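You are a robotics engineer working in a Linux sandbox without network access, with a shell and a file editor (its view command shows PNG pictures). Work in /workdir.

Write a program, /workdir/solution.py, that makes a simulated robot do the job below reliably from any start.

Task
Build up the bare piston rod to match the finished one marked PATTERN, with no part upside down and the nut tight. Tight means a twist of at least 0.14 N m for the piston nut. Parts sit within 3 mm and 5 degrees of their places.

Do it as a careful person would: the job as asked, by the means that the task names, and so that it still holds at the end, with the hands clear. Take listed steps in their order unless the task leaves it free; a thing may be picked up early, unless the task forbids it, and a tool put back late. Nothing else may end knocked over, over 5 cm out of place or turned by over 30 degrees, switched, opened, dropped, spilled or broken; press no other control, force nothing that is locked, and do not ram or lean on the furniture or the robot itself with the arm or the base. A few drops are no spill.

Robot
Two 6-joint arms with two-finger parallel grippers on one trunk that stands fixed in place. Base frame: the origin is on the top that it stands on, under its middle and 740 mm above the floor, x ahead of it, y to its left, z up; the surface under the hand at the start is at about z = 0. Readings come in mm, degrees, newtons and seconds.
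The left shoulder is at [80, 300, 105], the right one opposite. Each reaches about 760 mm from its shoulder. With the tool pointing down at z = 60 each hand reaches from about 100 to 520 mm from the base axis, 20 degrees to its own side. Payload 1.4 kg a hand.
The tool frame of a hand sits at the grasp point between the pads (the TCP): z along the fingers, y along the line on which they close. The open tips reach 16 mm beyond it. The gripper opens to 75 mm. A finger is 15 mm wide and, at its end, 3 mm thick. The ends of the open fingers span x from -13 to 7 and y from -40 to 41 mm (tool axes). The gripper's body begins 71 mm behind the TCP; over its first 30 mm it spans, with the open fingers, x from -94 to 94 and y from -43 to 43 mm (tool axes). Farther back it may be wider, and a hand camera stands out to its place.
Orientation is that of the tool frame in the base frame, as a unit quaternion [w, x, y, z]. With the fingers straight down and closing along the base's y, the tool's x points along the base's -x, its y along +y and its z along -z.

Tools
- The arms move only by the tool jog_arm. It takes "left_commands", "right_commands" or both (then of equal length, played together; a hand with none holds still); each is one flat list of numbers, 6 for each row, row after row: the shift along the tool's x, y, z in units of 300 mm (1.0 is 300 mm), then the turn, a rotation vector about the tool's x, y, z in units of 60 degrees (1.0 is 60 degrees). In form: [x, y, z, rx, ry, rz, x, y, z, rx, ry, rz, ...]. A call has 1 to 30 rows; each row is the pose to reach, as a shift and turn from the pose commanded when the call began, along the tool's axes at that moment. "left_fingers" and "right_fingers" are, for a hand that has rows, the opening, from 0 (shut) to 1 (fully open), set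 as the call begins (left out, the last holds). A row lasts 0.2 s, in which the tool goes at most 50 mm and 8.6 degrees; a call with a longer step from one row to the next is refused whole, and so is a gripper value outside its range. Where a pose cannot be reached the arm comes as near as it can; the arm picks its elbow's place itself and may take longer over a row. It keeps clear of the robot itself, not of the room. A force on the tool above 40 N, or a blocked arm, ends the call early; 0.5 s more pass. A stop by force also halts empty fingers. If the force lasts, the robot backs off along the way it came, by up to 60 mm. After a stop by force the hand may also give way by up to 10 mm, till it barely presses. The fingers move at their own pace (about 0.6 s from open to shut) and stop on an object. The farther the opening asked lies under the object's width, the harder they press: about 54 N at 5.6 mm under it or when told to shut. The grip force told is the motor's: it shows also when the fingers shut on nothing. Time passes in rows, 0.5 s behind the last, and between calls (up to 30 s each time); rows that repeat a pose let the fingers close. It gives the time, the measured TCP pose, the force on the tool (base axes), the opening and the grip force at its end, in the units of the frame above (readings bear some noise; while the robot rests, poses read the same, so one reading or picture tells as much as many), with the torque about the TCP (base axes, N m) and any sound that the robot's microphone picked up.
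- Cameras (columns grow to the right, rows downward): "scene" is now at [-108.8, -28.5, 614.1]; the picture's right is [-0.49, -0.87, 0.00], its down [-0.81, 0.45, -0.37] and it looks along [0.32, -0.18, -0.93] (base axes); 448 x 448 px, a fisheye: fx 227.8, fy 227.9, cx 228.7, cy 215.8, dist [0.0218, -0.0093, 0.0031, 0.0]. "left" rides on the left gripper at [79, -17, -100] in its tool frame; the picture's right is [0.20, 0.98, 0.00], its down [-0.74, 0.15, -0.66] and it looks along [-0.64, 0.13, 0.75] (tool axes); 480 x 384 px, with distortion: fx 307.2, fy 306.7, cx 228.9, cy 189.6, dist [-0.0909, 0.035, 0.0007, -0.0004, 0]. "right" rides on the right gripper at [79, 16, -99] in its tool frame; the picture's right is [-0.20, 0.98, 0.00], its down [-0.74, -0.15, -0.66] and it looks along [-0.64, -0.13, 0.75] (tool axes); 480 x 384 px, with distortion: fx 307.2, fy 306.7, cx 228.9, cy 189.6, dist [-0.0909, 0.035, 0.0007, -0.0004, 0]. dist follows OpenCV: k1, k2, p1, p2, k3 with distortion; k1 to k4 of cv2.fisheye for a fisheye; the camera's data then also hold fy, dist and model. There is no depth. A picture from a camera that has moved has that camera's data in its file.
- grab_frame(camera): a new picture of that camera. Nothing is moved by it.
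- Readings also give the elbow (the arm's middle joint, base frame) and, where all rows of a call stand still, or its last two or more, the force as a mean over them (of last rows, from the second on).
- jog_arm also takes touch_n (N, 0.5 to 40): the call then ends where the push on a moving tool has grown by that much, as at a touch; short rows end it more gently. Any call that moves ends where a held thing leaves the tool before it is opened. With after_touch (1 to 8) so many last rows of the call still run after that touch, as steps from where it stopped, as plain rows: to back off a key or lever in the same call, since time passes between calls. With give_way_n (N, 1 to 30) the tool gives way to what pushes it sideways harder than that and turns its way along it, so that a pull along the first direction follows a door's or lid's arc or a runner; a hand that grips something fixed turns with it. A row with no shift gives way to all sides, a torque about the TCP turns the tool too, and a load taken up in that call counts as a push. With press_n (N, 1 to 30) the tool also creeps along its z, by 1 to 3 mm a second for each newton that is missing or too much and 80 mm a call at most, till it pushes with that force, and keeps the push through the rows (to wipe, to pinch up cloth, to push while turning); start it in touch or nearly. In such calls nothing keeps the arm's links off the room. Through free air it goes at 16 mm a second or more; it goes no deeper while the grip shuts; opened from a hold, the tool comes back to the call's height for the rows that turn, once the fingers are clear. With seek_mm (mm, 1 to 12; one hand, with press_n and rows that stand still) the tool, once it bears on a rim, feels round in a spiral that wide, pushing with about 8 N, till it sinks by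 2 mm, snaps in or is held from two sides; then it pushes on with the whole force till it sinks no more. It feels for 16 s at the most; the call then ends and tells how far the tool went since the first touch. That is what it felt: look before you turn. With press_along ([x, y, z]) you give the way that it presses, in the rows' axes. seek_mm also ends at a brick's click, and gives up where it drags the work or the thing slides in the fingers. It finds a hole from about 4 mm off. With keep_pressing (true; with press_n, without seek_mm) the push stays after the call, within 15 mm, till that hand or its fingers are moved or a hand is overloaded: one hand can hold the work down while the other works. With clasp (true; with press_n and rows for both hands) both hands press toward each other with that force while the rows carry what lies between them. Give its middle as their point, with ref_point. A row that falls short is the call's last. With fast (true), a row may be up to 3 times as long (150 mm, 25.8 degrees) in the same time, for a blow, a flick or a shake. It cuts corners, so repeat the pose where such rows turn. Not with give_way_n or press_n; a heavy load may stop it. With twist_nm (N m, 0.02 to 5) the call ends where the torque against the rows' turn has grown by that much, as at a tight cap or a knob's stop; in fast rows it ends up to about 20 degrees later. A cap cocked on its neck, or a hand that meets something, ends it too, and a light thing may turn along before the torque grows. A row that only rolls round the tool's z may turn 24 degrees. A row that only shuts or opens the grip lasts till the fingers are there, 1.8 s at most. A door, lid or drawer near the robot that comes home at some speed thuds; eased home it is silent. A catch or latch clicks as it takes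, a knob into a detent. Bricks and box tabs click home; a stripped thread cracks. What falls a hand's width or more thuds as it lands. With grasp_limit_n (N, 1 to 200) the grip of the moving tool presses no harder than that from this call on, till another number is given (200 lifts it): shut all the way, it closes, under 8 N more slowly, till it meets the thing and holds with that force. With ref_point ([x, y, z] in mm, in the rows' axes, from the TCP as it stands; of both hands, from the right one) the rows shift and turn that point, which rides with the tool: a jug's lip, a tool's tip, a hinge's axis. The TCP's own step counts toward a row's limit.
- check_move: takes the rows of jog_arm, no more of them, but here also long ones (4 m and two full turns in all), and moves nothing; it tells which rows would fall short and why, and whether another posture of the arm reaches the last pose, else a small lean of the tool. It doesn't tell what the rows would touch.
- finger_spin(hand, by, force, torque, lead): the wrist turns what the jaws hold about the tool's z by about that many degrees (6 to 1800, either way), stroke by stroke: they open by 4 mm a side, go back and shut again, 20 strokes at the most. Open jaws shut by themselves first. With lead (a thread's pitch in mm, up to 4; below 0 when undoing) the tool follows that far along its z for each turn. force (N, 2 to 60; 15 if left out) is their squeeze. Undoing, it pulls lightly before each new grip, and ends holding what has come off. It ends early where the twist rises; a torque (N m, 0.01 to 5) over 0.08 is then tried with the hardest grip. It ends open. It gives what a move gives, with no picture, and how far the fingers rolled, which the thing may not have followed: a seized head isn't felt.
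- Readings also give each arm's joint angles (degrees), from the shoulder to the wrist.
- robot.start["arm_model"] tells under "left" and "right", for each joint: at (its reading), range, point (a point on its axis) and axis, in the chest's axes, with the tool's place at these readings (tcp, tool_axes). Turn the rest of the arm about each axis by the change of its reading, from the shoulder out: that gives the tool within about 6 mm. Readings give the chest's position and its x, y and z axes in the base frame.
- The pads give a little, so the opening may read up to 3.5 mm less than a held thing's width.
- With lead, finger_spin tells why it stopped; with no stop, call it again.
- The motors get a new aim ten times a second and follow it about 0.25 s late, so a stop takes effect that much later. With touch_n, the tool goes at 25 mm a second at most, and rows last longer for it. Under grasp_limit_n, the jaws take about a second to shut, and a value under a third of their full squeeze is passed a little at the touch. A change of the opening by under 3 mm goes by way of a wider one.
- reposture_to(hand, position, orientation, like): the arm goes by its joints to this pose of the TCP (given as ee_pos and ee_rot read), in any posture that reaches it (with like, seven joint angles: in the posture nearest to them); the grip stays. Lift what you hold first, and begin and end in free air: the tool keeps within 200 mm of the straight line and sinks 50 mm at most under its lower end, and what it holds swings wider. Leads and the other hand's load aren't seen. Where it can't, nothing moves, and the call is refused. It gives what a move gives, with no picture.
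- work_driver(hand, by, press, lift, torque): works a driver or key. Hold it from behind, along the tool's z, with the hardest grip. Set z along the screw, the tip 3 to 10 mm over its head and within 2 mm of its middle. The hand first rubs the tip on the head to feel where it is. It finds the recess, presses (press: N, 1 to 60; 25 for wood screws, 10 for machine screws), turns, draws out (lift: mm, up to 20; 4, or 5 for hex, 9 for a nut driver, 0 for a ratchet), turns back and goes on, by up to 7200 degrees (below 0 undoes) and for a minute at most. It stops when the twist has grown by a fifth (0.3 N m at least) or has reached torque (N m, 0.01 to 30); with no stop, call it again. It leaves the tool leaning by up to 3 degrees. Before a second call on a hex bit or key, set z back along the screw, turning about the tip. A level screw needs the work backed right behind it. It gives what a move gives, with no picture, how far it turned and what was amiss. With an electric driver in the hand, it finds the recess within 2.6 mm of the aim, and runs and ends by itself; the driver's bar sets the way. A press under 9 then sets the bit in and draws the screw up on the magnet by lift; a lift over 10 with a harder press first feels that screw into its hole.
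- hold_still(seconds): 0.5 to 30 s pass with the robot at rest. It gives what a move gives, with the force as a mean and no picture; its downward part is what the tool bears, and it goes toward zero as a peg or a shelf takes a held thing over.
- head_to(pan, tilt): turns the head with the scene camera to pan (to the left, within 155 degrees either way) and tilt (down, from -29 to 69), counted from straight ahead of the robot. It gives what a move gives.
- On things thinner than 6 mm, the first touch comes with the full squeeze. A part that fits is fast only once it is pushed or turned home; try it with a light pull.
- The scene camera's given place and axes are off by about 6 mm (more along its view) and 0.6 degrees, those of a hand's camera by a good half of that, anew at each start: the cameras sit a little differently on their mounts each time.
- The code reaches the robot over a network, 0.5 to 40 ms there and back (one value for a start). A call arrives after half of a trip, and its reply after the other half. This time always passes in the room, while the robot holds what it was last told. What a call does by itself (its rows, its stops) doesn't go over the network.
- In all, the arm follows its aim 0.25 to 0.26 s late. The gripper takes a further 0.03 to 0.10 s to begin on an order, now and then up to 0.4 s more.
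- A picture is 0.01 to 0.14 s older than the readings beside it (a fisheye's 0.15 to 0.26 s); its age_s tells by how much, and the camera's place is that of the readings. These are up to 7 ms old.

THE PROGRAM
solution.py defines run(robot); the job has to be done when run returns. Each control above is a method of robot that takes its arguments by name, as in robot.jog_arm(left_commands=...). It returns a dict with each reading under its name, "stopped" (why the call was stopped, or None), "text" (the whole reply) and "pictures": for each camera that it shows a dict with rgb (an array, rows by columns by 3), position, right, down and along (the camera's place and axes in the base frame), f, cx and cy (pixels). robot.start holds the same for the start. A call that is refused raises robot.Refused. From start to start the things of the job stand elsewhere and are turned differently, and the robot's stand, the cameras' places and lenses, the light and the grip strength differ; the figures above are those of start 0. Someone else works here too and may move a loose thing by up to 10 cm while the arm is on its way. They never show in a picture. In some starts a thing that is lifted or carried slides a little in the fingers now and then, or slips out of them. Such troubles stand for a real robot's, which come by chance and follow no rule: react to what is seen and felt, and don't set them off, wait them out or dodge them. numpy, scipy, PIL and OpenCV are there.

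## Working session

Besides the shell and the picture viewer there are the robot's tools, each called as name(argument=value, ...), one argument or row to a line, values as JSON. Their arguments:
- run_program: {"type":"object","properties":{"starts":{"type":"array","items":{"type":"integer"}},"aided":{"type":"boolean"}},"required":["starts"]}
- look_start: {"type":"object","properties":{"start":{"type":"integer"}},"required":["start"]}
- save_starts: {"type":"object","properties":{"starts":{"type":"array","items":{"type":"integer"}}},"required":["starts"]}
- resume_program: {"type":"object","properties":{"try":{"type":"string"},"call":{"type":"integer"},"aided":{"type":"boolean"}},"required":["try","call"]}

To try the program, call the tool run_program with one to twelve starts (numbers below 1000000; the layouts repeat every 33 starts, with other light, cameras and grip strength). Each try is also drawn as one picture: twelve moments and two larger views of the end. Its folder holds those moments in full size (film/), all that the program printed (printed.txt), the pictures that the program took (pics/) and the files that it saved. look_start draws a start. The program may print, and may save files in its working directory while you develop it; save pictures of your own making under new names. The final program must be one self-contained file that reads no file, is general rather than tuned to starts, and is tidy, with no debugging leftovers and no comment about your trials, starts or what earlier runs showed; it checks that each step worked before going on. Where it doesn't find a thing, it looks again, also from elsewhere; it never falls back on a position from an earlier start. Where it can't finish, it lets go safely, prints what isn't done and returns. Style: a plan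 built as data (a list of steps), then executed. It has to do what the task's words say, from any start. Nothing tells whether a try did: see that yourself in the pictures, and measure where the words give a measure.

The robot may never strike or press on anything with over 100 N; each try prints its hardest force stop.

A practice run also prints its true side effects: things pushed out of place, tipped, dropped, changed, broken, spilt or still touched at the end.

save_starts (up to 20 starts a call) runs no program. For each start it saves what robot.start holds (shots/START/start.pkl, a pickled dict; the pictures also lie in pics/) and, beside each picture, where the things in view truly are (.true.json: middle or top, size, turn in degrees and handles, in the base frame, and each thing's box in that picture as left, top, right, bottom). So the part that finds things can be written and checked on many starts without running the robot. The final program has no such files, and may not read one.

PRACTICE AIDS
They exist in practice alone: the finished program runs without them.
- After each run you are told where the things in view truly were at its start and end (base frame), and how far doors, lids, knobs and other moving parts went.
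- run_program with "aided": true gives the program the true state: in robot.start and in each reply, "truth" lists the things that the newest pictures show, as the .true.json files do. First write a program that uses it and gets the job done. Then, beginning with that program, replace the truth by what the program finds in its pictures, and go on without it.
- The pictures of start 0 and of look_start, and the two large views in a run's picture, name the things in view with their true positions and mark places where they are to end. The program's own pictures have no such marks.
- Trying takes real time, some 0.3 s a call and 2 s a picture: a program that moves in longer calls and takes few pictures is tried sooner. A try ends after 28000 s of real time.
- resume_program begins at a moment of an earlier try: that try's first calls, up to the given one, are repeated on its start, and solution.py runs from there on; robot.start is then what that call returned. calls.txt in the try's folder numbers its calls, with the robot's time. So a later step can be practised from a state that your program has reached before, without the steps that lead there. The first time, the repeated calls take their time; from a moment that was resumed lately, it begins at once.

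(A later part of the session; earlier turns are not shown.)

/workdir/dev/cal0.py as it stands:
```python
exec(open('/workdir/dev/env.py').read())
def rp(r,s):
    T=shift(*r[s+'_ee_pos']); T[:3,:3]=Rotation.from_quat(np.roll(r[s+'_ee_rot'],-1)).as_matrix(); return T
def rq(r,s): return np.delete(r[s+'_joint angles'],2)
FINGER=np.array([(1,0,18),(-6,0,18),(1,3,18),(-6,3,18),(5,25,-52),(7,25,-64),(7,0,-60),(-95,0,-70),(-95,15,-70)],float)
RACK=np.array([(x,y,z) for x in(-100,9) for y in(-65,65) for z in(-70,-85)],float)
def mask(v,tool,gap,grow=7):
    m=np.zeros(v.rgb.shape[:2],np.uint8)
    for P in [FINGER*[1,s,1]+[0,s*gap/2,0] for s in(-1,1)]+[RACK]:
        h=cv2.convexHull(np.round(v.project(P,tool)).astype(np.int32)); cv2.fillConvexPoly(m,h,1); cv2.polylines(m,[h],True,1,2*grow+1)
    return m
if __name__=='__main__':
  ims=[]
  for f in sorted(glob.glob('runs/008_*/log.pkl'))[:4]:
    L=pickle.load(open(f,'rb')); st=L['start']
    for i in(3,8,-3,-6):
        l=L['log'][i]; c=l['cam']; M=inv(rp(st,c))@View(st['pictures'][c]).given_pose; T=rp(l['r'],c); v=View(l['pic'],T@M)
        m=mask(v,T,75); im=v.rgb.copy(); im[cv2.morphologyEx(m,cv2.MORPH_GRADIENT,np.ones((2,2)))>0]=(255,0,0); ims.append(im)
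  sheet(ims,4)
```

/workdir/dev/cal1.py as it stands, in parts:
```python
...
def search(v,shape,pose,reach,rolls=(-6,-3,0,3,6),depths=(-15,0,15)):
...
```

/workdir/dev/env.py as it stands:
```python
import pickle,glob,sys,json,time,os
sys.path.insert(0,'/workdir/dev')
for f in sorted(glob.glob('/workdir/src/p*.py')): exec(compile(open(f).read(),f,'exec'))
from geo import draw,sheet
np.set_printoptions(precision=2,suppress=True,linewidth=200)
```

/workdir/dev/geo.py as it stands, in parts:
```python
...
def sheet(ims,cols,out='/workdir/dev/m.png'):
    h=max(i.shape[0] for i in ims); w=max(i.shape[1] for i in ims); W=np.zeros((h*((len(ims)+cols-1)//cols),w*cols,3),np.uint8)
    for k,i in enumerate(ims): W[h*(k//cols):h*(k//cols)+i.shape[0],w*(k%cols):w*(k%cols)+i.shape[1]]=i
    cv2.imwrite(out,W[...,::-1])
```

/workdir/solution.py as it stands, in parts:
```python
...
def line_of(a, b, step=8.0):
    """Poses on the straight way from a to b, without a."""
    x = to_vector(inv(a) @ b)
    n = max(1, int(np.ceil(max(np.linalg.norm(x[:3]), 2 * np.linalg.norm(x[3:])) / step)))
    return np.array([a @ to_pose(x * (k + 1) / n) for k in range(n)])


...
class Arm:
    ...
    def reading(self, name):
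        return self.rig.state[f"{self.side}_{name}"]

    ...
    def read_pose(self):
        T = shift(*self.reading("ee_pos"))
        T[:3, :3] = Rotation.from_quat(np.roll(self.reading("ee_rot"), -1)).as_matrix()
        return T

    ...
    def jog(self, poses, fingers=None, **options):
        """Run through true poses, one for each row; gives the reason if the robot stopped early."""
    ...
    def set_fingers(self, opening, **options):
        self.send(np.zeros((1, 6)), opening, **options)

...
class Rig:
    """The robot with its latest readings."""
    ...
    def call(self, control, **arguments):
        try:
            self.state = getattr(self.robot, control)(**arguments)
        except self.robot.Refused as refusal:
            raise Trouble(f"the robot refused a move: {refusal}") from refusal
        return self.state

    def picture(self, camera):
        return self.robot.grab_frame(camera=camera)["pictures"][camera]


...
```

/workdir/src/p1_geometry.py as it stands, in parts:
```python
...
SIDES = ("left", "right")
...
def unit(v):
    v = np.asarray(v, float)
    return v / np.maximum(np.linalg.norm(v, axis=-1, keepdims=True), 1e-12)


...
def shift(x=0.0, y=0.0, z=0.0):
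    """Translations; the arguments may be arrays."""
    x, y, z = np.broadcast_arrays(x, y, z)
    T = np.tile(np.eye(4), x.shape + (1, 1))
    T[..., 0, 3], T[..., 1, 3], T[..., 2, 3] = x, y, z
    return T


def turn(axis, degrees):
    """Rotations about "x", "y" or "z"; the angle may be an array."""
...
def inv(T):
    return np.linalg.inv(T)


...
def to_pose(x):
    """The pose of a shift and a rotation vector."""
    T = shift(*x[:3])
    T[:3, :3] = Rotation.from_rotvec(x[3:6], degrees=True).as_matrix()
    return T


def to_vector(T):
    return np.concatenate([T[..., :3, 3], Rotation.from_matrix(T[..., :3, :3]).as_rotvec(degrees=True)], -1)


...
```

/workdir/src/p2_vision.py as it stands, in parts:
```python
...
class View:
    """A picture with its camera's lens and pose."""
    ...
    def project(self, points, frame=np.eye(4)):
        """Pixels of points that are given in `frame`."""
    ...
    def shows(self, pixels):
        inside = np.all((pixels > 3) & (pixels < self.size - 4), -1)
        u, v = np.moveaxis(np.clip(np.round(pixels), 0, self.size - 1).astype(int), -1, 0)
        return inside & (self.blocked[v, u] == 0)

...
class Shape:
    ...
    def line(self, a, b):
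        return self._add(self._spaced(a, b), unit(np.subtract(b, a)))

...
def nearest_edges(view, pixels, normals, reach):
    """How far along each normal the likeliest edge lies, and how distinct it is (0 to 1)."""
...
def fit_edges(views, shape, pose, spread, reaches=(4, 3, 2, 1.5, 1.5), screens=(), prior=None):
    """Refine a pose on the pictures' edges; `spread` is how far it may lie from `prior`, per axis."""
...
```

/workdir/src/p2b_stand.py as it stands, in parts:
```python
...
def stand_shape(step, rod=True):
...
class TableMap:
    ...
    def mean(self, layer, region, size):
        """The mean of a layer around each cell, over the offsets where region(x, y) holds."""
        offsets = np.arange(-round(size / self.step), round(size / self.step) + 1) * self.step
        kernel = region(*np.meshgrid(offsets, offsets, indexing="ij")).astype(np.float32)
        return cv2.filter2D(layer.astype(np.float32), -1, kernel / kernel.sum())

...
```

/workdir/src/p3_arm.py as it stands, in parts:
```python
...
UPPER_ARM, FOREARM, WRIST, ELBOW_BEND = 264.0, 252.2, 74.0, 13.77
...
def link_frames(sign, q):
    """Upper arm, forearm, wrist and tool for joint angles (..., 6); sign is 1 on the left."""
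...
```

```bash
cd /workdir && cat > dev/cal2.py <<'EOF'
exec(open('/workdir/dev/cal0.py').read().split("if __name__")[0])
D=pickle.load(open('dev/cal1.pkl','rb'))
def torques(sign,q):
    up,fo,wr,to=link_frames(sign,q)
    pt=lambda T,p:(T@np.r_[p,1.])[...,:3]
    masses=[(1.2,pt(up,[0,0,130]),1),(0.9,pt(fo,[-45,0,125]),2),(0.45,pt(wr,[-40,0,-10]),3),(0.4,pt(to,[-44,0,-170]),4),(0.7,pt(to,[-44,0,-90]),5),(0.13,pt(to,[70,-15*sign,-113]),5)]
    axes={1:(up[...,:3,1],up[...,:3,3]),2:(fo[...,:3,1],fo[...,:3,3]),3:(up[...,:3,1],pt(fo,[0,0,FOREARM])),4:(-sign*wr[...,:3,0],wr[...,:3,3]),5:(-sign*to[...,:3,2],wr[...,:3,3])}
    tau=np.zeros(q.shape)
    for j,(ax,o) in axes.items():
        for m,p,k in masses:
            if k>=j: tau[...,j]+=(np.cross(p-o,[0,0,-9.81*m/1000])*ax).sum(-1)
    return tau
def prep(f):
    out={}
    for s in SIDES:
        o=[x for x in D[f]['obs'] if x['side']==s]; sign=1 if s=='left' else -1
        q=np.array([x['q'] for x in o]); read=np.array([x['read'] for x in o])
        out[s]=dict(sign=sign,q=q,fix=inv(link_frames(sign,q)[3])@read,M=o[0]['M'],seen=np.array([x['seen'] for x in o]),tau=torques(sign,q),cov=np.array([x['cov'] for x in o]))
    return out
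C=shift(z=80)
def resid(a,stand,err,mount):
    T=link_frames(a['sign'],a['q']+err)[3]@a['fix']@a['M']@to_pose(mount)@a['seen']
    return to_vector(inv(stand@C)@T@C)
W=np.array([.5,.5,.5,.25,.25,.25])
def fit(f,mode,show=False):
    A=prep(f); s0=D[f]['stand']; n={'off':12,'sag':18,'gain':18,'both':24,'back':24}[mode]
    def fun(x,raw=False):
        st=s0@shift(x[0],x[1],x[3])@turn('z',x[2]); r=[]; R=[]
        for k,s in enumerate(SIDES):
            p=x[4+k*n:4+(k+1)*n]; a=A[s]; err=p[:6]+0*a['q']; pr=list(p[:12]/np.r_[[3]*6,[3]*3,[.4]*3])
            if mode in('sag','both','back'): err=err+p[12:18]*a['tau']; pr+=list(p[12:18]/[1,1,1,2,2,2])
            if mode in('gain','both'): err=err+p[-6:]*(a['q']-a['q'].mean(0))/100; pr+=list(p[-6:]/2)
            if mode=='back': err=err+p[-6:]*np.tanh(a['tau']/.05); pr+=list(p[-6:]/1)
            e=resid(a,st,err,p[6:12]); R.append(e); r+=list((e/W).ravel())+pr
        return np.array(R) if raw else np.r_[r,x[:4]/[6,6,2,.01]]
    r=least_squares(fun,np.zeros(4+2*n),loss='soft_l1',f_scale=2); return r.x,fun(r.x,True),A
if __name__=='__main__':
  for mode in('off','sag','gain','back'):
    print(mode); allr=[]
    for f in D:
        x,R,A=fit(f,mode); n=(len(x)-4)//2; allr.append(R.reshape(-1,6))
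        if mode!='gain': print(f[9:-8].ljust(8),x[:3],x[4:4+n][(0 if mode=='off' else 12):],x[4+n:][(0 if mode=='off' else 12):])
    print('rms',np.sqrt((np.vstack(allr)**2).mean(0)))
EOF
python3 dev/cal2.py
```

```text
off
start0   [ 0.8   0.73 -1.03] [ 1.16 -0.08  0.82 -0.9   2.67 -1.52 -2.38 -2.21 -2.01 -0.09  0.09  0.25] [-1.51  0.38  0.53  1.37 -1.74 -1.41 -0.72 -5.69  0.42 -0.27 -0.09 -0.08]
start6   [-21.69   3.47   0.48] [ 0.26  0.05  0.36  1.48 -1.17 -0.11 -3.28 -2.86  6.29 -0.33  0.01  0.18] [-0.31  0.1   0.66  3.04  2.53  3.   -0.49 -2.94  4.71  0.06 -0.1  -0.  ]
start12  [-15.81   0.09  -1.18] [ 1.48 -0.07  0.34 -0.87  1.17 -5.1   4.16 -2.38 -1.9  -0.44  0.39  0.24] [-0.3   0.21  0.61  0.54  0.86 -1.07 -0.62  1.44  4.46 -0.43 -0.6  -0.45]
start18  [ 0.81 -1.84 -0.17] [-0.53  0.86  0.21 -0.78 -1.3  -0.98 -0.13 -1.27  6.35 -0.61  0.31  0.29] [-0.5  -0.   -0.48 -0.03  0.17 -1.6   0.11 -6.48  6.54 -0.55  0.11  0.05]
start2   [ 4.35 -4.47 -0.63] [ 1.16  0.3  -0.28 -1.94 -0.04 -3.25 -4.96 -1.12  1.32 -0.78  0.15  0.43] [ 0.11  0.17 -0.16  0.46  3.03  1.23 -2.51  2.03  0.96 -0.36 -0.21 -0.01]
start21  [  0.56 -11.13  -1.02] [ 1.41  0.75  0.22 -2.8   0.7  -2.84 -0.25  1.39 -2.96 -0.65  0.41  0.44] [-0.91 -0.57  0.56  0.33  1.11 -0.62 -0.17 -0.75  2.75 -0.47 -0.17 -0.16]
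start23  [ 5.04 -6.73 -0.03] [ 0.11  0.19  0.05 -1.15  0.66 -2.94 -1.04 -1.63  1.5   0.04  0.48  0.61] [-0.24  0.45 -0.02 -1.06 -0.94 -0.83 -0.23  0.77 -3.67 -0.42 -0.17 -0.14]
start24  [  3.81 -16.86  -1.27] [ 1.87 -0.23 -0.09 -3.91  0.07 -3.27  4.98 -1.81  2.06 -0.56  0.31  0.14] [-2.33  0.3   0.28  0.9   0.6   0.64  0.8  -3.08 -0.73 -0.33  0.06  0.03]
start27  [ 24.04 -11.06   0.87] [-1.05  0.42  0.67 -1.54 -1.34  0.57  3.31  1.86  3.72 -0.21  0.05 -0.11] [-0.47  0.25 -0.92 -0.93 -0.93 -4.8  -3.08 -1.79  4.59 -0.63  0.22  0.24]
start28  [4.87 4.61 2.62] [-1.26  0.1   0.19  0.28  0.15  1.97  0.27  1.66 -1.35 -0.46  0.31  0.21] [ 0.35  0.29 -0.13 -1.58 -1.43 -1.03 -0.92 -0.91 -0.13 -0.48  0.03  0.05]
start31  [ 6.91 -6.51  0.96] [-0.3   0.1   0.14 -0.85  1.38  3.05 -0.12  1.4   0.96 -0.31  0.42  0.28] [ 0.12  0.4   0.23 -2.    0.95 -1.86  0.72 -5.15 -0.55 -0.34  0.11  0.01]
start5   [-7.8  -7.03  0.97] [ 0.15  0.43  0.89  2.79  2.53 -0.93 -1.56 -1.28 -3.16 -0.02  0.3   0.38] [ 0.02  0.12  0.14  2.13 -1.35 -2.52  1.24 -4.95  8.1  -0.74 -0.47 -0.57]
rms [0.73 0.6  0.6  0.36 0.32 0.2 ]
sag
start0   [ 2.31  1.95 -0.97] [-0.    0.01  0.02  0.07  0.11  0.54] [ 0.   -0.01  0.3   0.08  0.49  0.35]
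start6   [-19.91   1.47   0.52] [ 0.   -0.01  0.12  0.45  0.61 -0.74] [ 0.   -0.02 -0.06  0.43 -0.17 -0.8 ]
start12  [-15.38  -0.35  -1.33] [ 0.    0.01  0.08  0.3   1.06 -0.48] [ 0.    0.05  0.26 -0.14 -0.33  0.87]
start18  [ 0.69 -2.51 -0.27] [0.   0.03 0.18 0.18 0.46 0.03] [-0.    0.09  0.28  0.15  0.01  0.84]
start2   [ 6.44 -3.45 -0.48] [0.   0.01 0.14 0.08 0.15 1.45] [-0.    0.    0.13  0.34  0.17  1.13]
start21  [  1.34 -11.15  -1.08] [-0.    0.01 -0.17  0.71  0.21 -0.92] [ 0.   -0.   -0.01  0.31  0.43  0.01]
start23  [ 5.86 -7.79 -0.06] [-0.    0.01  0.02  0.52  0.79  0.22] [-0.    0.02  0.19 -0.01  0.1   0.49]
start24  [  4.5  -15.39  -1.08] [ 0.    0.03  0.08 -0.17 -0.47  0.54] [ 0.   -0.01  0.1   0.11 -0.36  1.74]
start27  [24.4  -9.98  0.9 ] [0.   0.04 0.09 0.1  0.26 0.13] [-0.    0.03  0.09  0.4  -0.03  0.26]
start28  [4.83 3.7  2.56] [-0.   -0.    0.02  0.25  0.72  0.12] [-0.    0.03  0.09  0.07  0.64 -0.04]
start31  [ 8.12 -6.73  0.87] [0.   0.   0.17 0.04 0.77 0.79] [ 0.    0.03  0.37 -0.25  0.    1.51]
start5   [-6.38 -7.36  0.91] [-0.   -0.02 -0.01  0.44  1.13 -1.26] [-0.   -0.01  0.11  0.46  0.24  0.06]
rms [0.64 0.54 0.55 0.35 0.31 0.19]
gain
rms [0.64 0.55 0.56 0.35 0.3  0.19]
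back
start0   [ 1.39  0.98 -1.1 ] [ 0.    0.    0.04  0.02  0.71 -0.11  0.   -0.    0.05  0.03 -0.14  0.16] [ 0.   -0.05  0.06  0.22 -0.06  0.2   0.    0.29 -0.01  0.1   0.14  0.05]
start6   [-19.79   1.63   0.49] [ 0.   -0.    0.12  0.44  0.21 -0.23  0.    0.03 -0.11  0.09  0.12 -0.13] [-0.   -0.02 -0.05  0.42 -0.46 -0.02 -0.    0.05  0.04  0.33  0.05 -0.14]
start12  [-15.67  -0.25  -1.26] [ 0.    0.02  0.05  0.32 -0.32 -0.08 -0.   -0.02 -0.05  0.01  0.25 -0.09] [-0.    0.05  0.23 -0.1  -1.05  0.04  0.   -0.02 -0.08  0.07  0.16  0.23]
start18  [ 0.05 -2.28 -0.26] [-0.    0.04  0.15  0.27 -0.68  0.03 -0.    0.06 -0.1  -0.05  0.23  0.03] [ 0.    0.02 -0.02  0.14 -0.6   0.03 -0.    0.31 -0.    0.19  0.04  0.15]
start2   [ 6.49 -3.63 -0.52] [ 0.    0.01  0.11  0.13  0.96  0.05 -0.    0.04 -0.13 -0.17 -0.15  0.27] [-0.    0.    0.09  0.44 -0.48  0.07 -0.    0.04 -0.14 -0.07  0.14  0.25]
start21  [  0.97 -10.6   -0.91] [-0.    0.02 -0.18  0.75 -0.69 -0.01 -0.    0.05  0.1  -0.27  0.25 -0.19] [-0.    0.01  0.01  0.35 -0.5   0.1  -0.   -0.13  0.01  0.05  0.22 -0.01]
start23  [ 5.67 -7.62 -0.17] [ 0.    0.01  0.02  0.42  0.64 -0.11 -0.    0.02 -0.07  0.32  0.05  0.09] [ 0.    0.02  0.25 -0.21  1.44  0.11 -0.    0.04 -0.16  0.25 -0.24  0.12]
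start24  [  4.61 -15.32  -1.08] [ 0.    0.03  0.08 -0.1  -0.03  0.07 -0.   -0.05 -0.03 -0.21 -0.07  0.14] [-0.   -0.01  0.16 -0.04 -0.36  0.28 -0.    0.06 -0.11  0.29  0.    0.27]
start27  [23.47 -9.8   0.92] [ 0.    0.05  0.05  0.28 -1.03 -0.05 -0.   -0.03  0.04 -0.14  0.28  0.09] [ 0.    0.02  0.08  0.32  0.46  0.14 -0.    0.25 -0.13  0.09 -0.05  0.11]
start28  [4.79 3.72 2.56] [-0.   -0.    0.02  0.26  1.    0.   -0.    0.01 -0.02  0.22 -0.05  0.02] [ 0.    0.03  0.1   0.05  1.12 -0.07 -0.   -0.01 -0.07 -0.13 -0.1   0.01]
start31  [ 7.57 -6.88  0.87] [ 0.    0.01  0.17  0.06 -0.56  0.12 -0.    0.02 -0.13 -0.05  0.21  0.3 ] [-0.   -0.01  0.21 -0.23 -0.17  0.16  0.    0.24 -0.11  0.27  0.05  0.25]
start5   [-7.01 -7.56  0.87] [-0.   -0.01 -0.01  0.48  0.44 -0.09  0.    0.06  0.02  0.29  0.11 -0.28] [-0.   -0.01  0.06  0.43  0.04 -0.01 -0.    0.15 -0.04  0.08  0.07  0.06]
rms [0.57 0.51 0.53 0.35 0.31 0.18]
```

```bash
cd /workdir && cat > dev/cal3.py <<'EOF'
exec(open('/workdir/dev/cal2.py').read().split("if __name__")[0])
out=[]
for f in D:
    x,R,A=fit(f,'off'); L=pickle.load(open(f,'rb'))
    for k,s in enumerate(SIDES):
        M=A[s]['M']@to_pose(x[10+12*k:16+12*k]); pics=[l['pic'] for l in L['log'] if l['cam']==s]
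        pic=dict(pics[0]); pic['rgb']=np.mean([p['rgb'] for p in pics],0).round().astype(np.uint8)
        out.append(dict(f=f,side=s,M=M,M0=A[s]['M'],pic=pic,gap=75.))
pickle.dump(out,open('dev/cal3.pkl','wb'))
ims=[]
for o in out[4:6]:
    im=(255*(o['pic']['rgb']/255.)**0.7).astype(np.uint8); im=cv2.resize(im,None,fx=4,fy=4,interpolation=cv2.INTER_CUBIC)[400:]
    for u in range(0,480,20): cv2.putText(im,str(u),(u*4,12),0,.4,(255,0,0),1); cv2.line(im,(u*4+2,14),(u*4+2,22),(255,0,0))
    for v in range(100,384,20): cv2.putText(im,str(v),(0,v*4-400),0,.4,(255,0,0),1)
    for u in range(0,480,20):
        for v in range(100,384,20): im[v*4-400+1:v*4-400+3,u*4+1:u*4+3]=(255,0,0)
    ims.append(im)
sheet(ims,1)
EOF
python3 dev/cal3.py
```

```text
Traceback (most recent call last):
  File "/workdir/dev/cal3.py", line 1, in <module>
    exec(open('/workdir/dev/cal2.py').read().split("if __name__")[0])
    ~~~~^^^^^^^^^^^^^^^^^^^^^^^^^^^^^^^^^^^^^^^^^^^^^^^^^^^^^^^^^^^^^
  File "<string>", line 1
    exec(open('/workdir/dev/cal0.py').read().split("
                                                   ^
SyntaxError: unterminated string literal (detected at line 1)
```

View /workdir/dev/m.png

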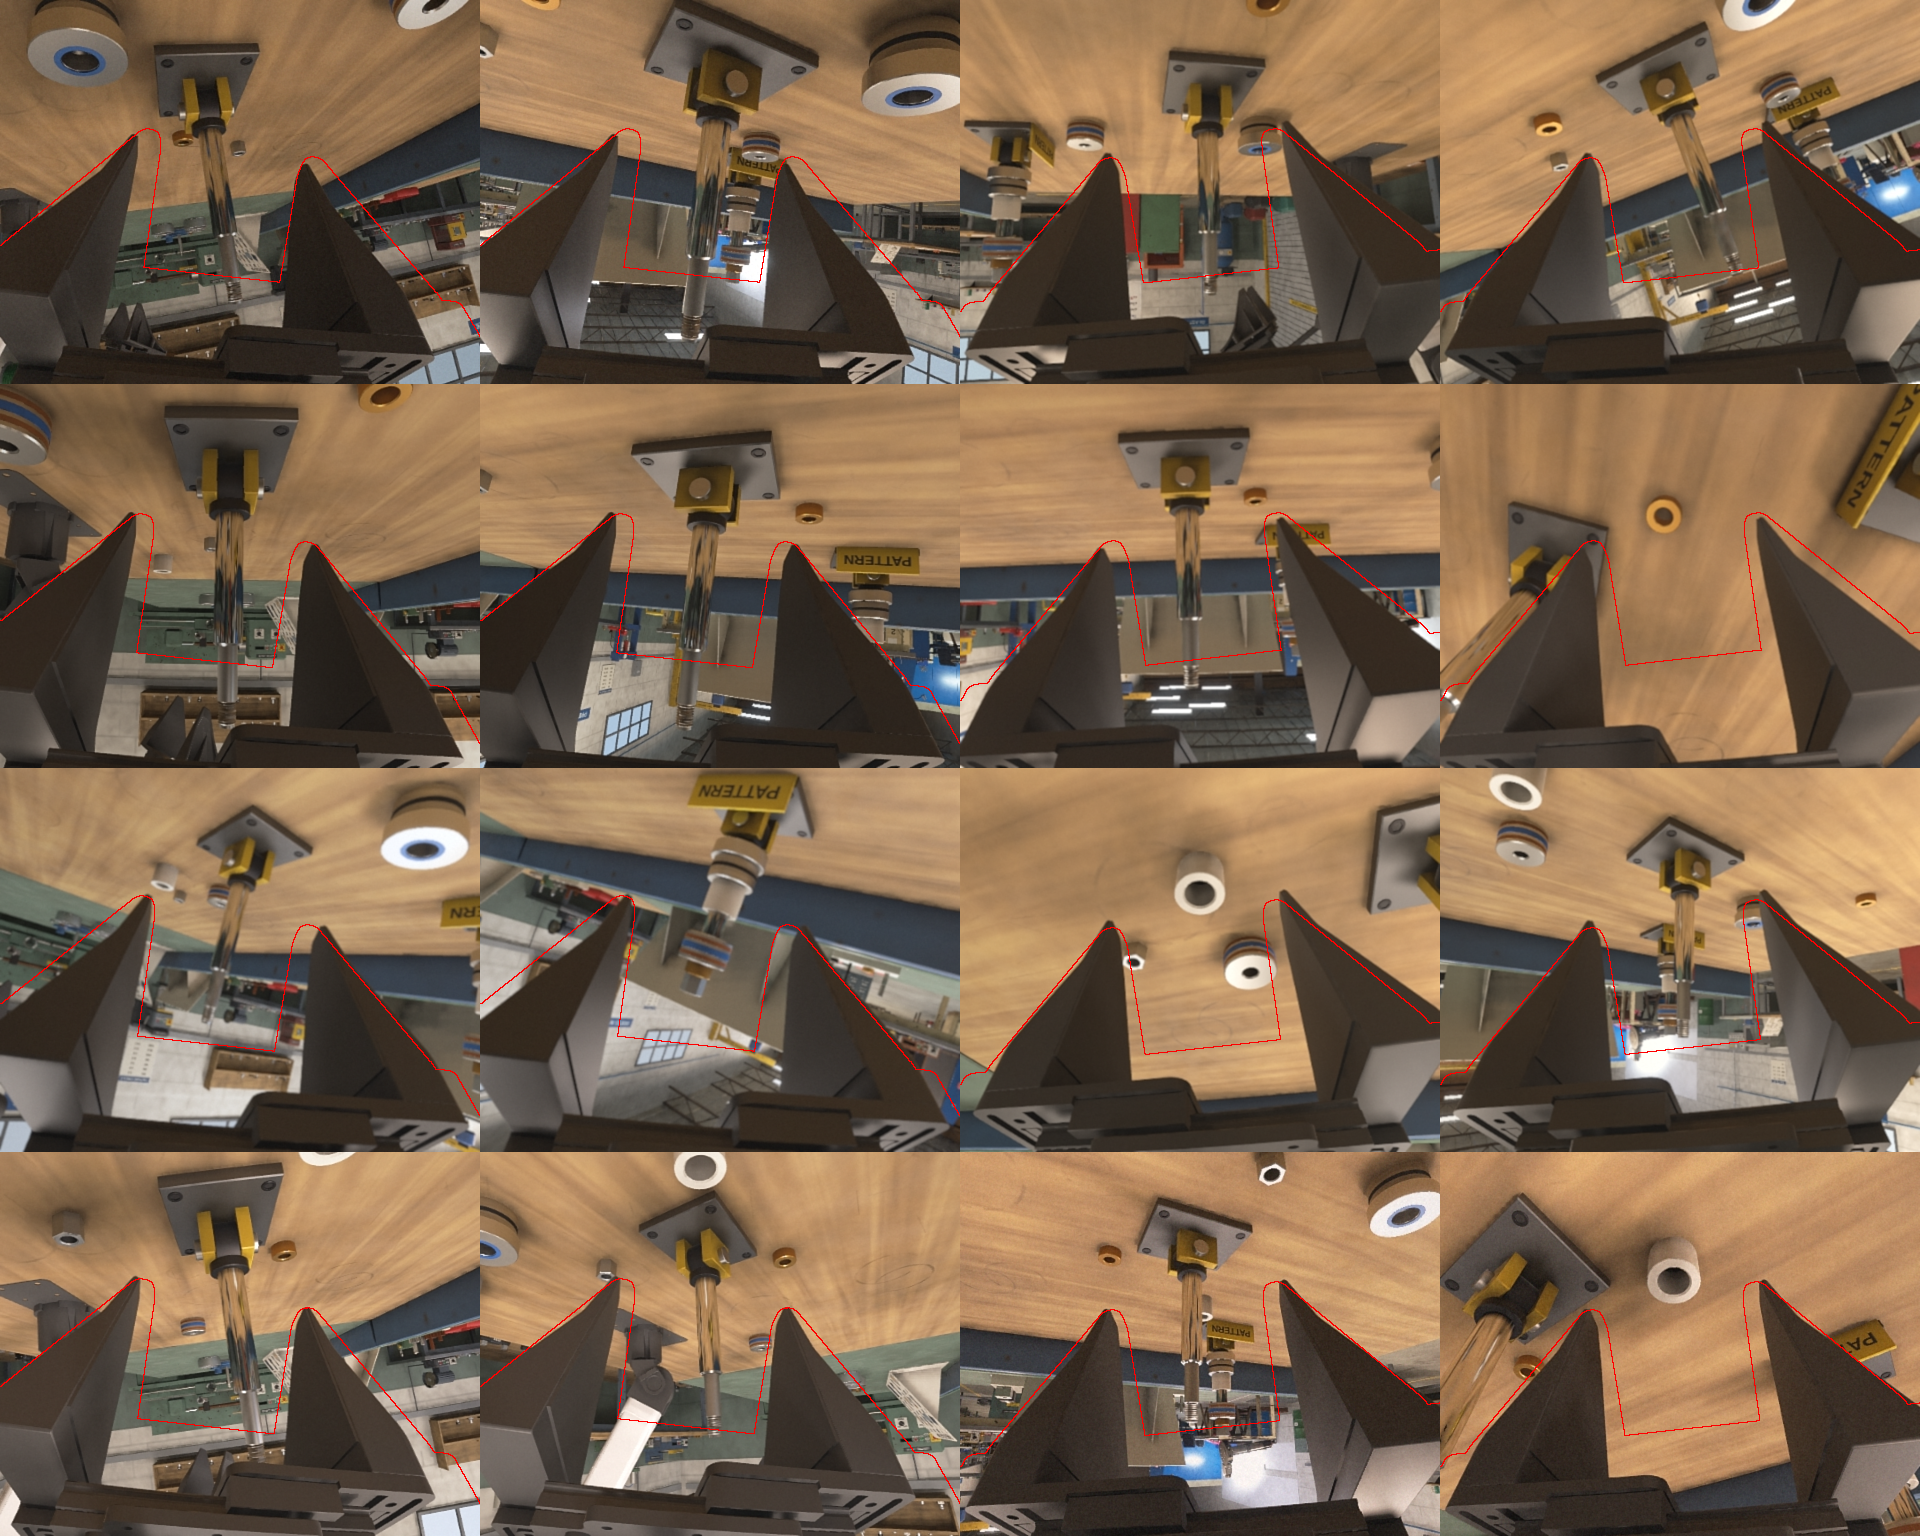

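```bash
cd /workdir && cat >> dev/env.py <<'EOF'
def use(name): exec(compile(open(f'/workdir/dev/{name}.py').read().split("\nif __name__")[0],name,'exec'),globals())
EOF
sed -i "1s/.*/exec(open('\/workdir\/dev\/env.py').read()); use('cal0')/" dev/cal1.py dev/cal2.py && sed -i "1s/.*/exec(open('\/workdir\/dev\/env.py').read()); use('cal2')/" dev/cal3.py && python3 dev/cal3.py && echo ok
```

```text
ok
```

View /workdir/dev/m.png

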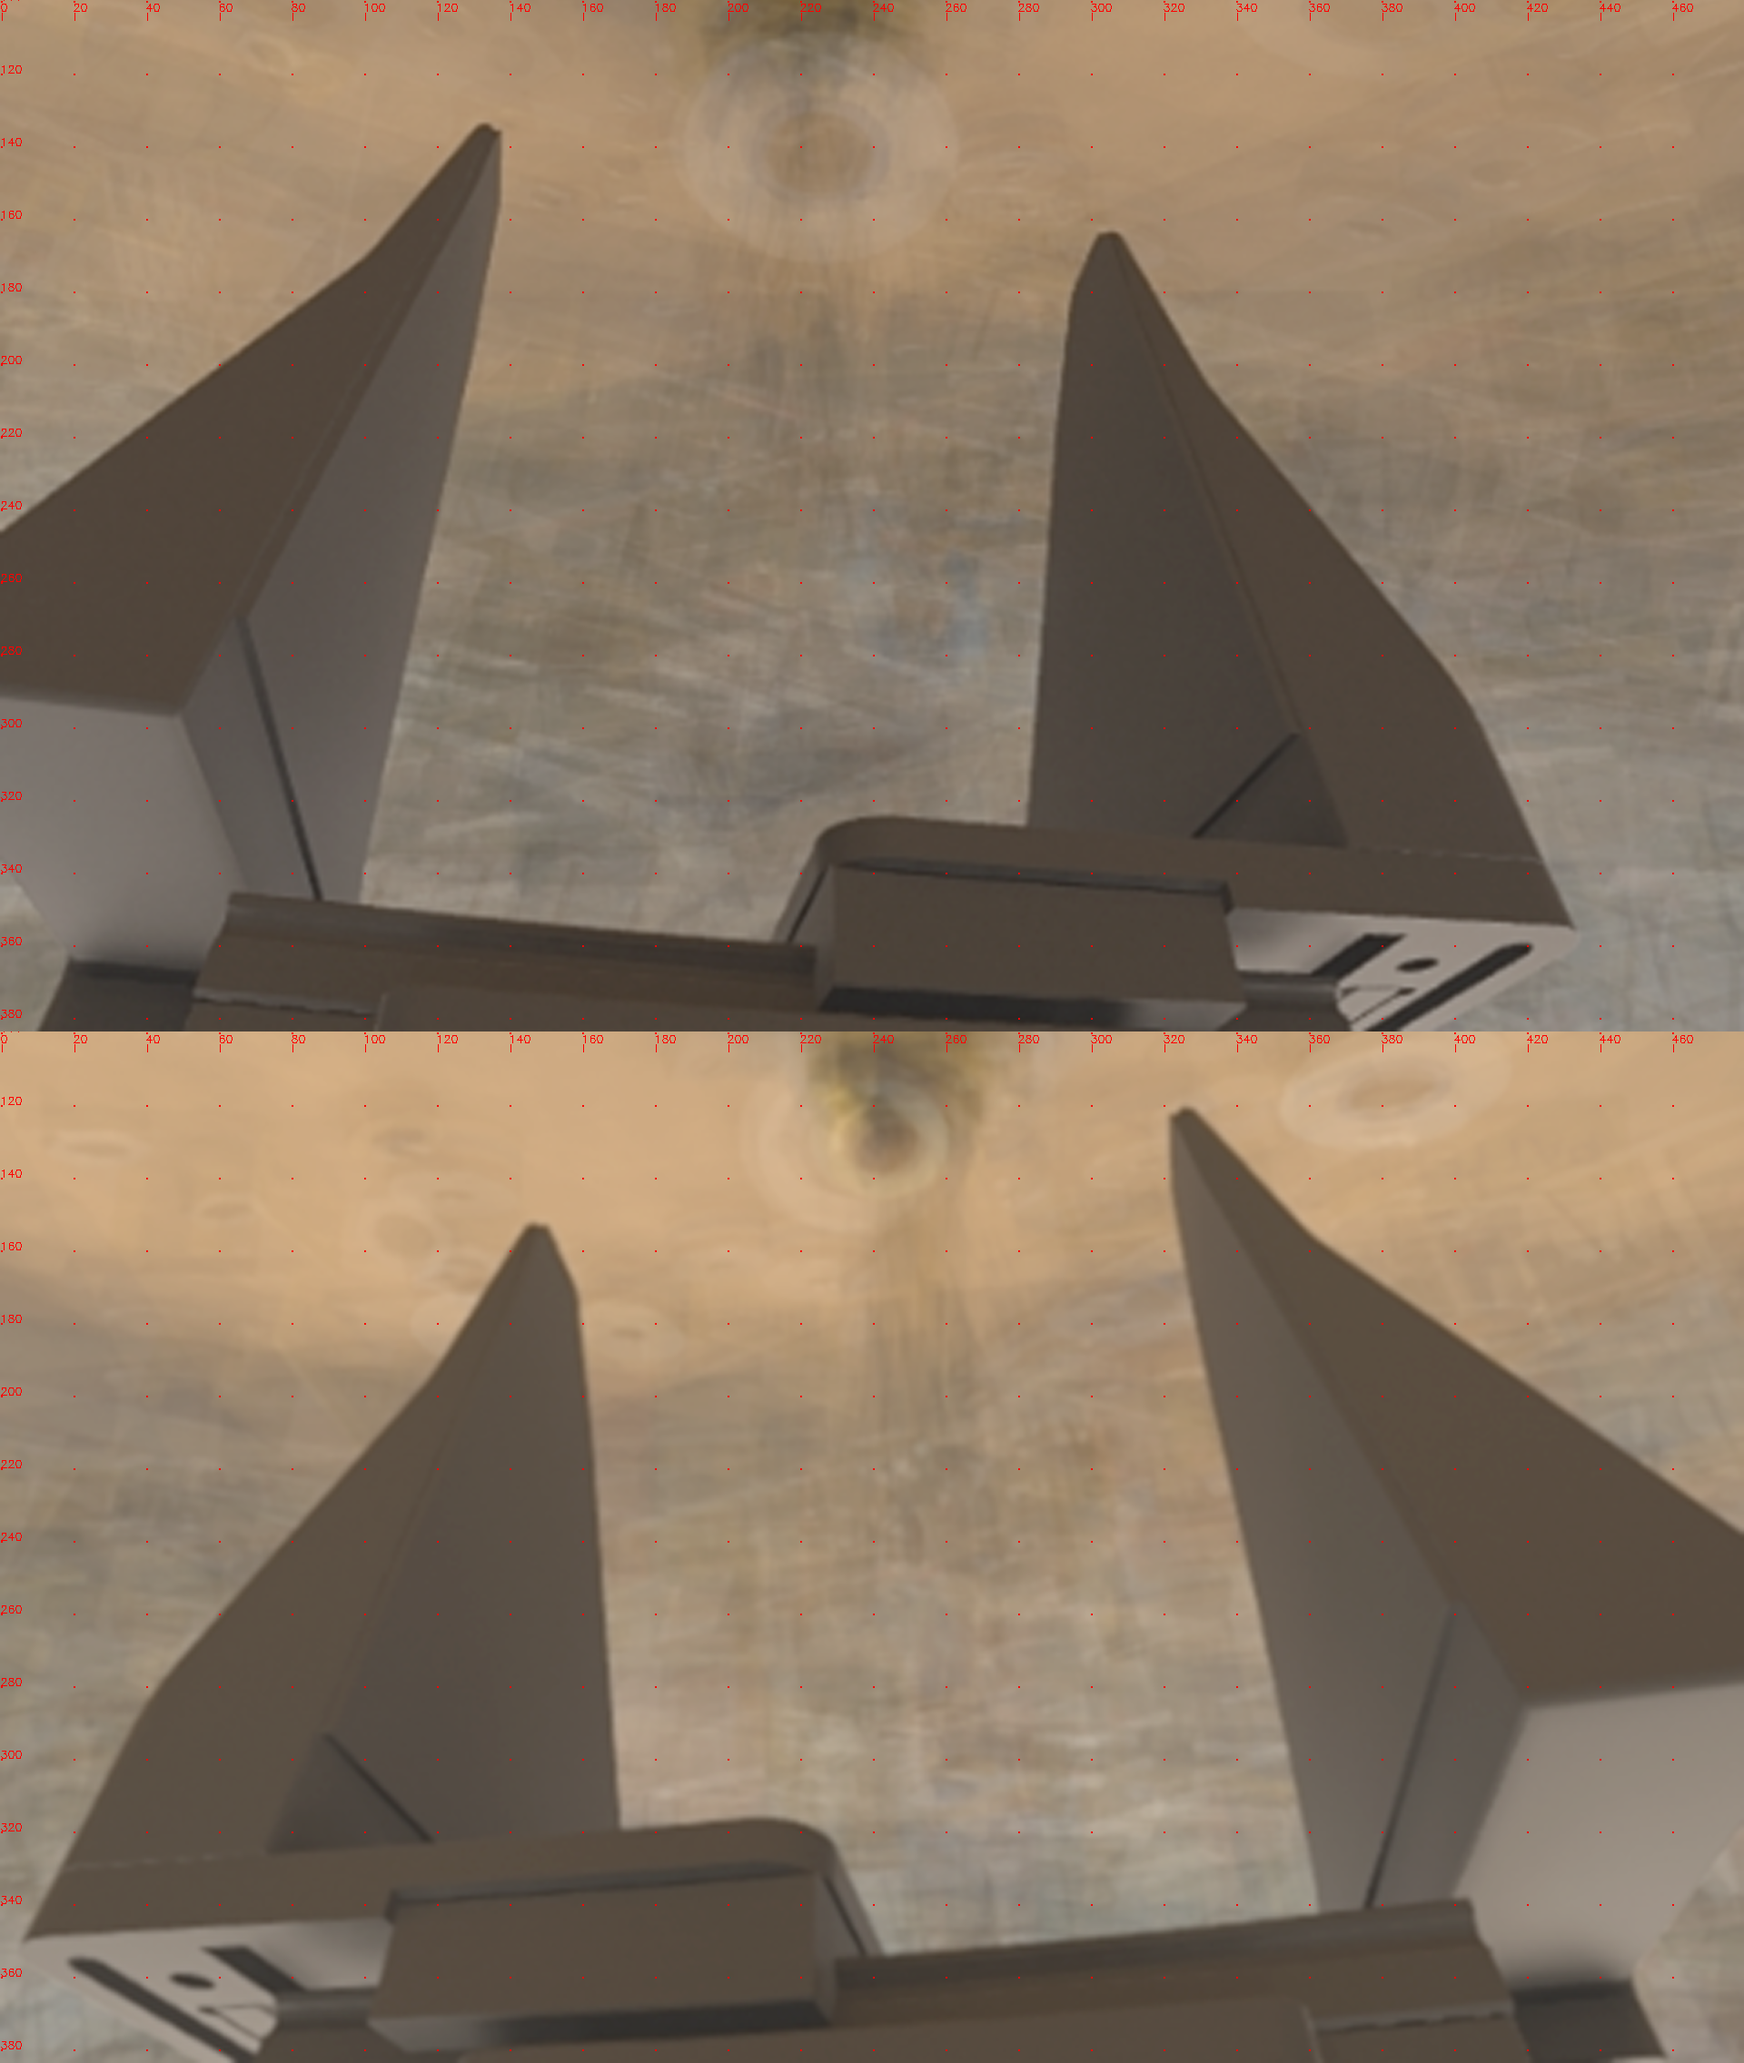

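```bash
cd /workdir && cat > dev/cal4.py <<'EOF'
exec(open('/workdir/dev/env.py').read())
O=pickle.load(open('dev/cal3.pkl','rb'))
pk={'tipo':[(4,-1,(132.5,134)),(4,1,(308,164.5)),(5,-1,(145.6,153.6)),(5,1,(328,121.5))],
'tipi':[(4,-1,(137.7,136)),(4,1,(302,164.5)),(5,-1,(151,154)),(5,1,(322,123.7))],
'kink':[(4,-1,(101.2,170.7)),(4,1,(332.5,206)),(5,-1,(119,195.8)),(5,1,(362,157))],
'hip':[(4,1,(405,294.6)),(5,-1,(40.8,284.2))],
'bend':[(4,-1,(137.7,154.4)),(4,1,(295.2,180.8)),(5,-1,(159,172)),(5,1,(322,141.4))],
'low':[(4,-1,(99.3,348)),(5,1,(363,342))]}
P={}
for n,o in pk.items():
    r=least_squares(lambda x:np.ravel([View(O[i]['pic'],O[i]['M']).project(np.array([x[0],s*(37.5+x[1]),x[2]]))-p+.5 for i,s,p in o]),[0,3,0.]); print(n,r.x,r.fun); P[n]=r.x
def pts(d,gap):
    d=d.reshape(-1,3); Q=[];T=[]
    for s in(-1,1):
        e=d*[1,s,1]+[0,s*gap/2,0]
        for i,j,n in((0,1,10),(1,2,22),(3,4,26),(5,3,4)):
            Q.append(np.linspace(e[i],e[j],n+2)[1:-1]); T.append(np.tile(unit(e[j]-e[i]),(n,1)))
    return np.vstack(Q),np.vstack(T)
d=np.r_[P['tipo'],P['kink'],P['hip'],P['bend'],P['bend']+0.8*(P['low']-P['bend']),P['tipi']]; d0=d.copy()
V=[View(o['pic'],o['M']) for o in O]; X=[np.eye(4) for o in O]
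for reach in(9,7,5,4,3,2,1.5,1.5,1.5):
    N=len(d)+6*len(V); Js=[];offs=[];ws=[]
    for k,v in enumerate(V):
        Q,T=pts(d,75); px=v.project(Q,X[k]); al=unit(v.project(Q+.1*T,X[k])-px); n=np.c_[-al[:,1],al[:,0]]; ok=v.shows(px)
        off,w=nearest_edges(v,px,n,reach); J=np.zeros((len(Q),N))
        for j,e in enumerate(np.eye(len(d))): J[:,j]=((v.project(pts(d+.01*e,75)[0],X[k])-px)*n).sum(1)/.01
        for j,e in enumerate(np.eye(6)): J[:,len(d)+6*k+j]=((v.project(Q,X[k]@to_pose(.01*e))-px)*n).sum(1)/.01
        Js.append(J);offs.append(off);ws.append(w*ok*4)
    J=np.vstack(Js);off=np.concatenate(offs);w=np.concatenate(ws); x=np.zeros(N)
    Lm=np.r_[np.full(len(d),1/2.**2),np.tile([1,1,1,16,16,16],len(V))]; cur=np.r_[d-d0,np.ravel([to_vector(T) for T in X])]
    for sc in(reach,reach/2,reach/3):
        W=w/(1+((off-J@x)/sc)**2)**2; x=np.linalg.solve(J.T@(J*W[:,None])+np.diag(Lm),J.T@(W*off)-Lm*cur)
    d=d+x[:len(d)]; X=[T@to_pose(x[len(d)+6*k:][:6]) for k,T in enumerate(X)]
print(d.reshape(-1,3),np.median(np.abs(off-J@x)))
for o,T in zip(O,X): print(o['f'][9:-8],o['side'],to_vector(T),to_vector(inv(T)@o['M']))
for s in SIDES:
    A=np.array([to_vector(inv(T)@o['M']) for o,T in zip(O,X) if o['side']==s]); print(s,A.mean(0),A.std(0),np.mean([to_vector(o['M0']) for o in O if o['side']==s],0))
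EOF
python3 dev/cal4.py
```

```text
tipo [ 2.17  5.04 21.36] [-0.69 -0.57 -0.33 -1.74 -0.78  0.61 -0.73  1.61]
tipi [ 1.04  2.68 22.09] [-0.39 -0.52  0.12 -1.61 -0.39  0.4  -0.45  1.65]
kink [ 0.61 11.42 -5.3 ] [-1.36 -1.13 -0.38 -1.72 -0.86  0.43 -1.36  2.24]
hip [ -2.19  30.78 -44.59] [-0.8  -2.52 -0.77  2.39]
bend [-8.98  2.47 21.57] [-0.45 -0.67 -0.09 -2.05 -0.89 -0.85 -0.3   3.36]
low [ 46.78 -16.31 -87.76] [-0.79  0.07 -0.65 -0.05]
[[  1.93   5.89  21.53]
 [  1.23  11.29  -5.04]
 [  0.19  29.46 -45.25]
 [  3.73   0.83  18.79]
 [ 36.11 -11.89 -65.81]
 [  0.8    2.45  21.98]] 0.13155189422805724
start0 left [-0.7   0.88 -2.57 -0.34  0.23 -1.05] [ 84.44 -18.54 -97.9  -34.31 -28.59  75.73]
start0 right [ 0.63 -1.48  0.61  0.15  0.14  0.31] [ 81.9   17.24 -97.22 -29.92 -36.34  96.45]
start6 left [ 0.91  0.7  -0.26 -0.34 -0.2  -0.59] [ 77.14 -18.24 -93.95 -34.07 -28.33  75.41]
start6 right [ 0.82 -1.66  0.09 -0.11 -0.04 -0.08] [ 76.6   17.62 -95.44 -29.25 -36.4   96.87]
start12 left [-1.1   0.62  0.16  0.12  0.09  0.53] [  83.11  -16.13 -100.24  -35.29  -27.69   74.34]
start12 right [ 0.14 -0.23  0.63 -0.1  -0.14 -1.  ] [ 74.46  17.32 -99.14 -28.63 -37.47  97.47]
start18 left [ 0.01  1.53 -1.24  0.21  0.25  0.98] [ 76.3  -17.53 -93.25 -35.64 -27.77  73.92]
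start18 right [ 1.42 -1.3   1.57 -0.35 -0.2  -0.03] [ 78.05  17.63 -93.59 -29.61 -36.84  96.54]
start2 left [-0.25 -0.21 -1.53 -0.76 -0.05 -0.82] [ 77.39 -17.94 -97.07 -34.44 -28.9   75.52]
start2 right [ 0.84 -1.54  2.37 -0.44  0.16 -0.46] [  77.45   16.38 -102.64  -29.25  -37.32   97.01]
start21 left [-1.32 -0.19 -0.52 -0.13  0.    0.86] [  79.97  -16.5  -102.73  -35.39  -27.79   73.98]
start21 right [ 0.34 -0.14  0.31 -0.46  0.05 -0.31] [ 77.83  17.02 -98.33 -29.2  -37.28  96.58]
start23 left [-0.29 -0.05 -0.65 -0.51 -0.08 -0.01] [ 80.95 -17.21 -97.55 -34.4  -27.66  75.13]
start23 right [ 0.26 -0.96 -0.35  0.04 -0.13  0.53] [  79.84   16.85 -103.55  -29.63  -36.47   96.26]
start24 left [ 0.28  1.23  0.69  0.47 -0.11  1.22] [ 78.15 -16.77 -97.84 -35.56 -27.27  73.63]
start24 right [ 0.92 -0.58 -0.63  0.29 -0.21  0.41] [ 80.66  17.6  -98.63 -29.84 -36.05  96.5 ]
start27 left [-1.07  1.18  0.18  0.25  0.21  0.89] [ 77.72 -16.95 -98.54 -35.03 -27.63  73.79]
start27 right [ 1.42 -1.86  2.64 -0.58 -0.14 -0.64] [ 75.69  17.24 -98.83 -29.49 -37.04  97.16]
start28 left [-0.28  0.78 -0.16 -0.23 -0.01 -0.46] [  78.04  -16.94 -102.02  -34.75  -28.28   75.03]
start28 right [ 0.87 -1.2  -0.81 -0.1  -0.02  0.38] [ 79.29  17.15 -99.1  -29.87 -36.67  96.26]
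start31 left [-0.16  0.62 -0.31 -0.15  0.03 -0.54] [  77.74  -17.25 -100.02  -34.79  -28.03   75.21]
start31 right [-0.34 -1.14 -1.8   0.09 -0.01  1.1 ] [ 83.47  17.93 -95.79 -30.16 -35.97  95.6 ]
start5 left [-0.61  1.22 -1.22 -0.35  0.2  -0.47] [  83.32  -17.04 -100.19  -34.46  -28.27   75.31]
start5 right [ 1.19 -1.55  2.04  0.07  0.03 -0.1 ] [ 76.08  18.05 -93.09 -29.46 -37.29  96.37]
left [ 79.52 -17.25 -98.44 -34.85 -28.02  74.75] [2.66 0.68 2.75 0.51 0.44 0.73] [  79.14  -16.69 -100.21  -34.37  -27.95   74.75]
right [ 78.44  17.34 -97.94 -29.53 -36.76  96.59] [2.56 0.45 3.05 0.39 0.5  0.47] [  78.9    16.45 -100.6   -29.48  -36.24   96.78]
```

```bash
cd /workdir && cat > dev/cal5.py <<'EOF'
exec(open('/workdir/dev/env.py').read()); use('cal2')
exec(open('dev/cal1.py').read().split('\n',1)[1].split('S=stand_shape')[0])
f='runs/006_start1/log.pkl'; L=pickle.load(open(f,'rb')); st=L['start']; S=stand_shape(3); a=shift(335,20); obs=[]
for i,l in enumerate(L['log']):
    if l['tag']: continue
    c=l['cam']; M=inv(rp(st,c))@View(st['pictures'][c]).given_pose; T=rp(l['r'],c); v=View(l['pic'],T@M); v.blocked=mask(v,T,75,14)
    s,P=search(v,S,a,55); F=fit_edges([v],S,P,(30,30,30,8,8,8),(5,4,3,2,1.5,1.5))
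    if F.quality>.65 and F.seen>.6: obs.append(dict(i=i,side=c,q=rq(l['r'],c),read=T,M=M,seen=inv(v.pose)@F.pose,cov=F.covariance))
D[f]=dict(stand=a,obs=obs); x,R,A=fit(f,'off'); print(len(obs),x,R.std((0)) if R.dtype!=object else '') if 0 else None
EOF
sed -i 's/return np.array(R) if raw/return np.vstack(R) if raw/' dev/cal2.py
cat >> dev/cal5.py <<'EOF'
Ms={s:A[s]['M']@to_pose(x[10+12*k:16+12*k]) for k,s in enumerate(SIDES)}; print(len(obs),R.std(0),[to_vector(m) for m in Ms.values()])
k=1.575
obs={'tip':[(14,-1,(290,228)),(14,1,(428,251)),(15,-1,(1113-756,238)),(30,-1,(297,865-605)),(30,1,(436,842-605)),(31,1,(1124-756,853-605)),(32,-1,(246,1480-1210)),(32,1,(500,1437-1210))],
'kink':[(14,-1,(250,288)),(14,1,(460,308)),(15,-1,(1090-756,298)),(15,1,(1142-756,305)),(30,-1,(265,925-605)),(30,1,(476,903-605)),(31,-1,(1097-756,918-605)),(31,1,(1148-756,912-605)),(32,1,(548,1497-1210))],
'hip':[(14,-1,(108,425)),(14,1,(562,455)),(15,-1,(982-756,438)),(15,1,(1230-756,458)),(30,-1,(160,1075-605)),(30,1,(618,1042-605)),(31,-1,(1015-756,1062-605)),(31,1,(1254-756,1055-605)),(32,-1,(85,1682-1210)),(32,1,(725,1638-1210))],
'foot':[(14,-1,(97,460)),(15,-1,(975-756,478)),(30,1,(632,1080-605)),(31,1,(1265-756,1095-605)),(32,1,(748,1680-1210))],
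'slot':[(14,-1,(233,436)),(14,1,(481,464)),(30,-1,(246,1085-605)),(30,1,(493,1059-605)),(32,-1,(161,1697-1210)),(32,1,(598,1652-1210)),(15,1,(1129-756,450)),(31,-1,(1108-756,1075-605))]}
for n,o in obs.items():
    def g(x):
        r=[]
        for i,s,p in o:
            l=L['log'][i]; c=l['cam']; v=View(l['pic'],Ms[c]); r+=list(v.project(np.array([x[0],s*(l['r'][c+'_finger_gap']/2+x[1]),x[2]]))-np.array(p)/k+.5)
        return r
    r=least_squares(g,[0,3,0.]); print(n,r.x,r.fun)
EOF
python3 dev/cal5.py
```

```text
26 [0.98 0.55 0.44 0.19 0.23 0.27] [array([  86.36,  -16.78, -101.13,  -34.83,  -28.11,   74.65]), array([  86.62,   15.49, -101.82,  -29.52,  -36.72,   96.86])]
tip [ 7.16  1.18 14.07] [ 1.12  3.71  0.02  3.71  0.14  4.31  2.06 -2.24  0.06 -2.35  1.83 -2.34 -1.87 -2.23 -0.13 -2.73]
kink [  7.09   7.06 -12.23] [ 3.87  1.76  0.45  8.73 -0.37  2.85  1.92  3.75  2.2   0.62 -2.25 -5.31 -0.62 -1.91  2.2  -3.51 -0.24 -5.68]
hip [  4.77  25.42 -52.12] [  7.95   1.34   4.35  12.97  -0.52   1.42   6.32   6.25   1.29   2.48  -5.73  -8.08  -7.63   5.74   4.45  -7.84   1.48   5.36  -9.44 -10.96]
foot [  9.16  24.24 -63.63] [ 1.38  8.95 -0.01  6.38 -0.58 -2.88  1.99 -3.35 -0.03 -8.9 ]
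slot [  9.27   3.29 -56.3 ] [ 3.79  8.56  0.21  6.75  2.61 -4.72 -0.79 -4.67  1.45 -4.21 -0.3  -5.52  6.03  9.64 -2.02 -4.58]
```

```bash
cd /workdir && cat > dev/collect2.py <<'EOF'
import pickle
def run(robot):
    rig=Rig(robot); log=[]
    for gap in (75,45,15):
        rig.call('jog_arm',left_commands=[0.]*24,right_commands=[0.]*24,left_fingers=gap/75,right_fingers=gap/75)
        for s,arm in rig.arms.items(): log.append(dict(side=s,gap=arm.gap,pic=rig.picture(s),M=arm.mount))
    arm=rig.arms['right']; arm.set_fingers(75)
    # feedback settling
    rng=np.random.default_rng(0); base=arm.read_pose@shift(z=-40)
    for trial in range(3):
        goal=base@to_pose(np.r_[rng.normal(size=3)*12,rng.normal(size=3)*3]); cmd=goal
        arm.jog(line_of(arm.pose,cmd,20))
        for k in range(5):
            e=to_vector(inv(goal)@arm.pose); print(trial,k,e.round(2),arm.reading('force'))
            cmd=cmd@to_pose(-0.8*e); arm.jog([cmd])
    pickle.dump(log,open('log.pkl','wb'))
EOF
cat src/p*.py dev/collect2.py > solution.py
```

```text
(no output)
```

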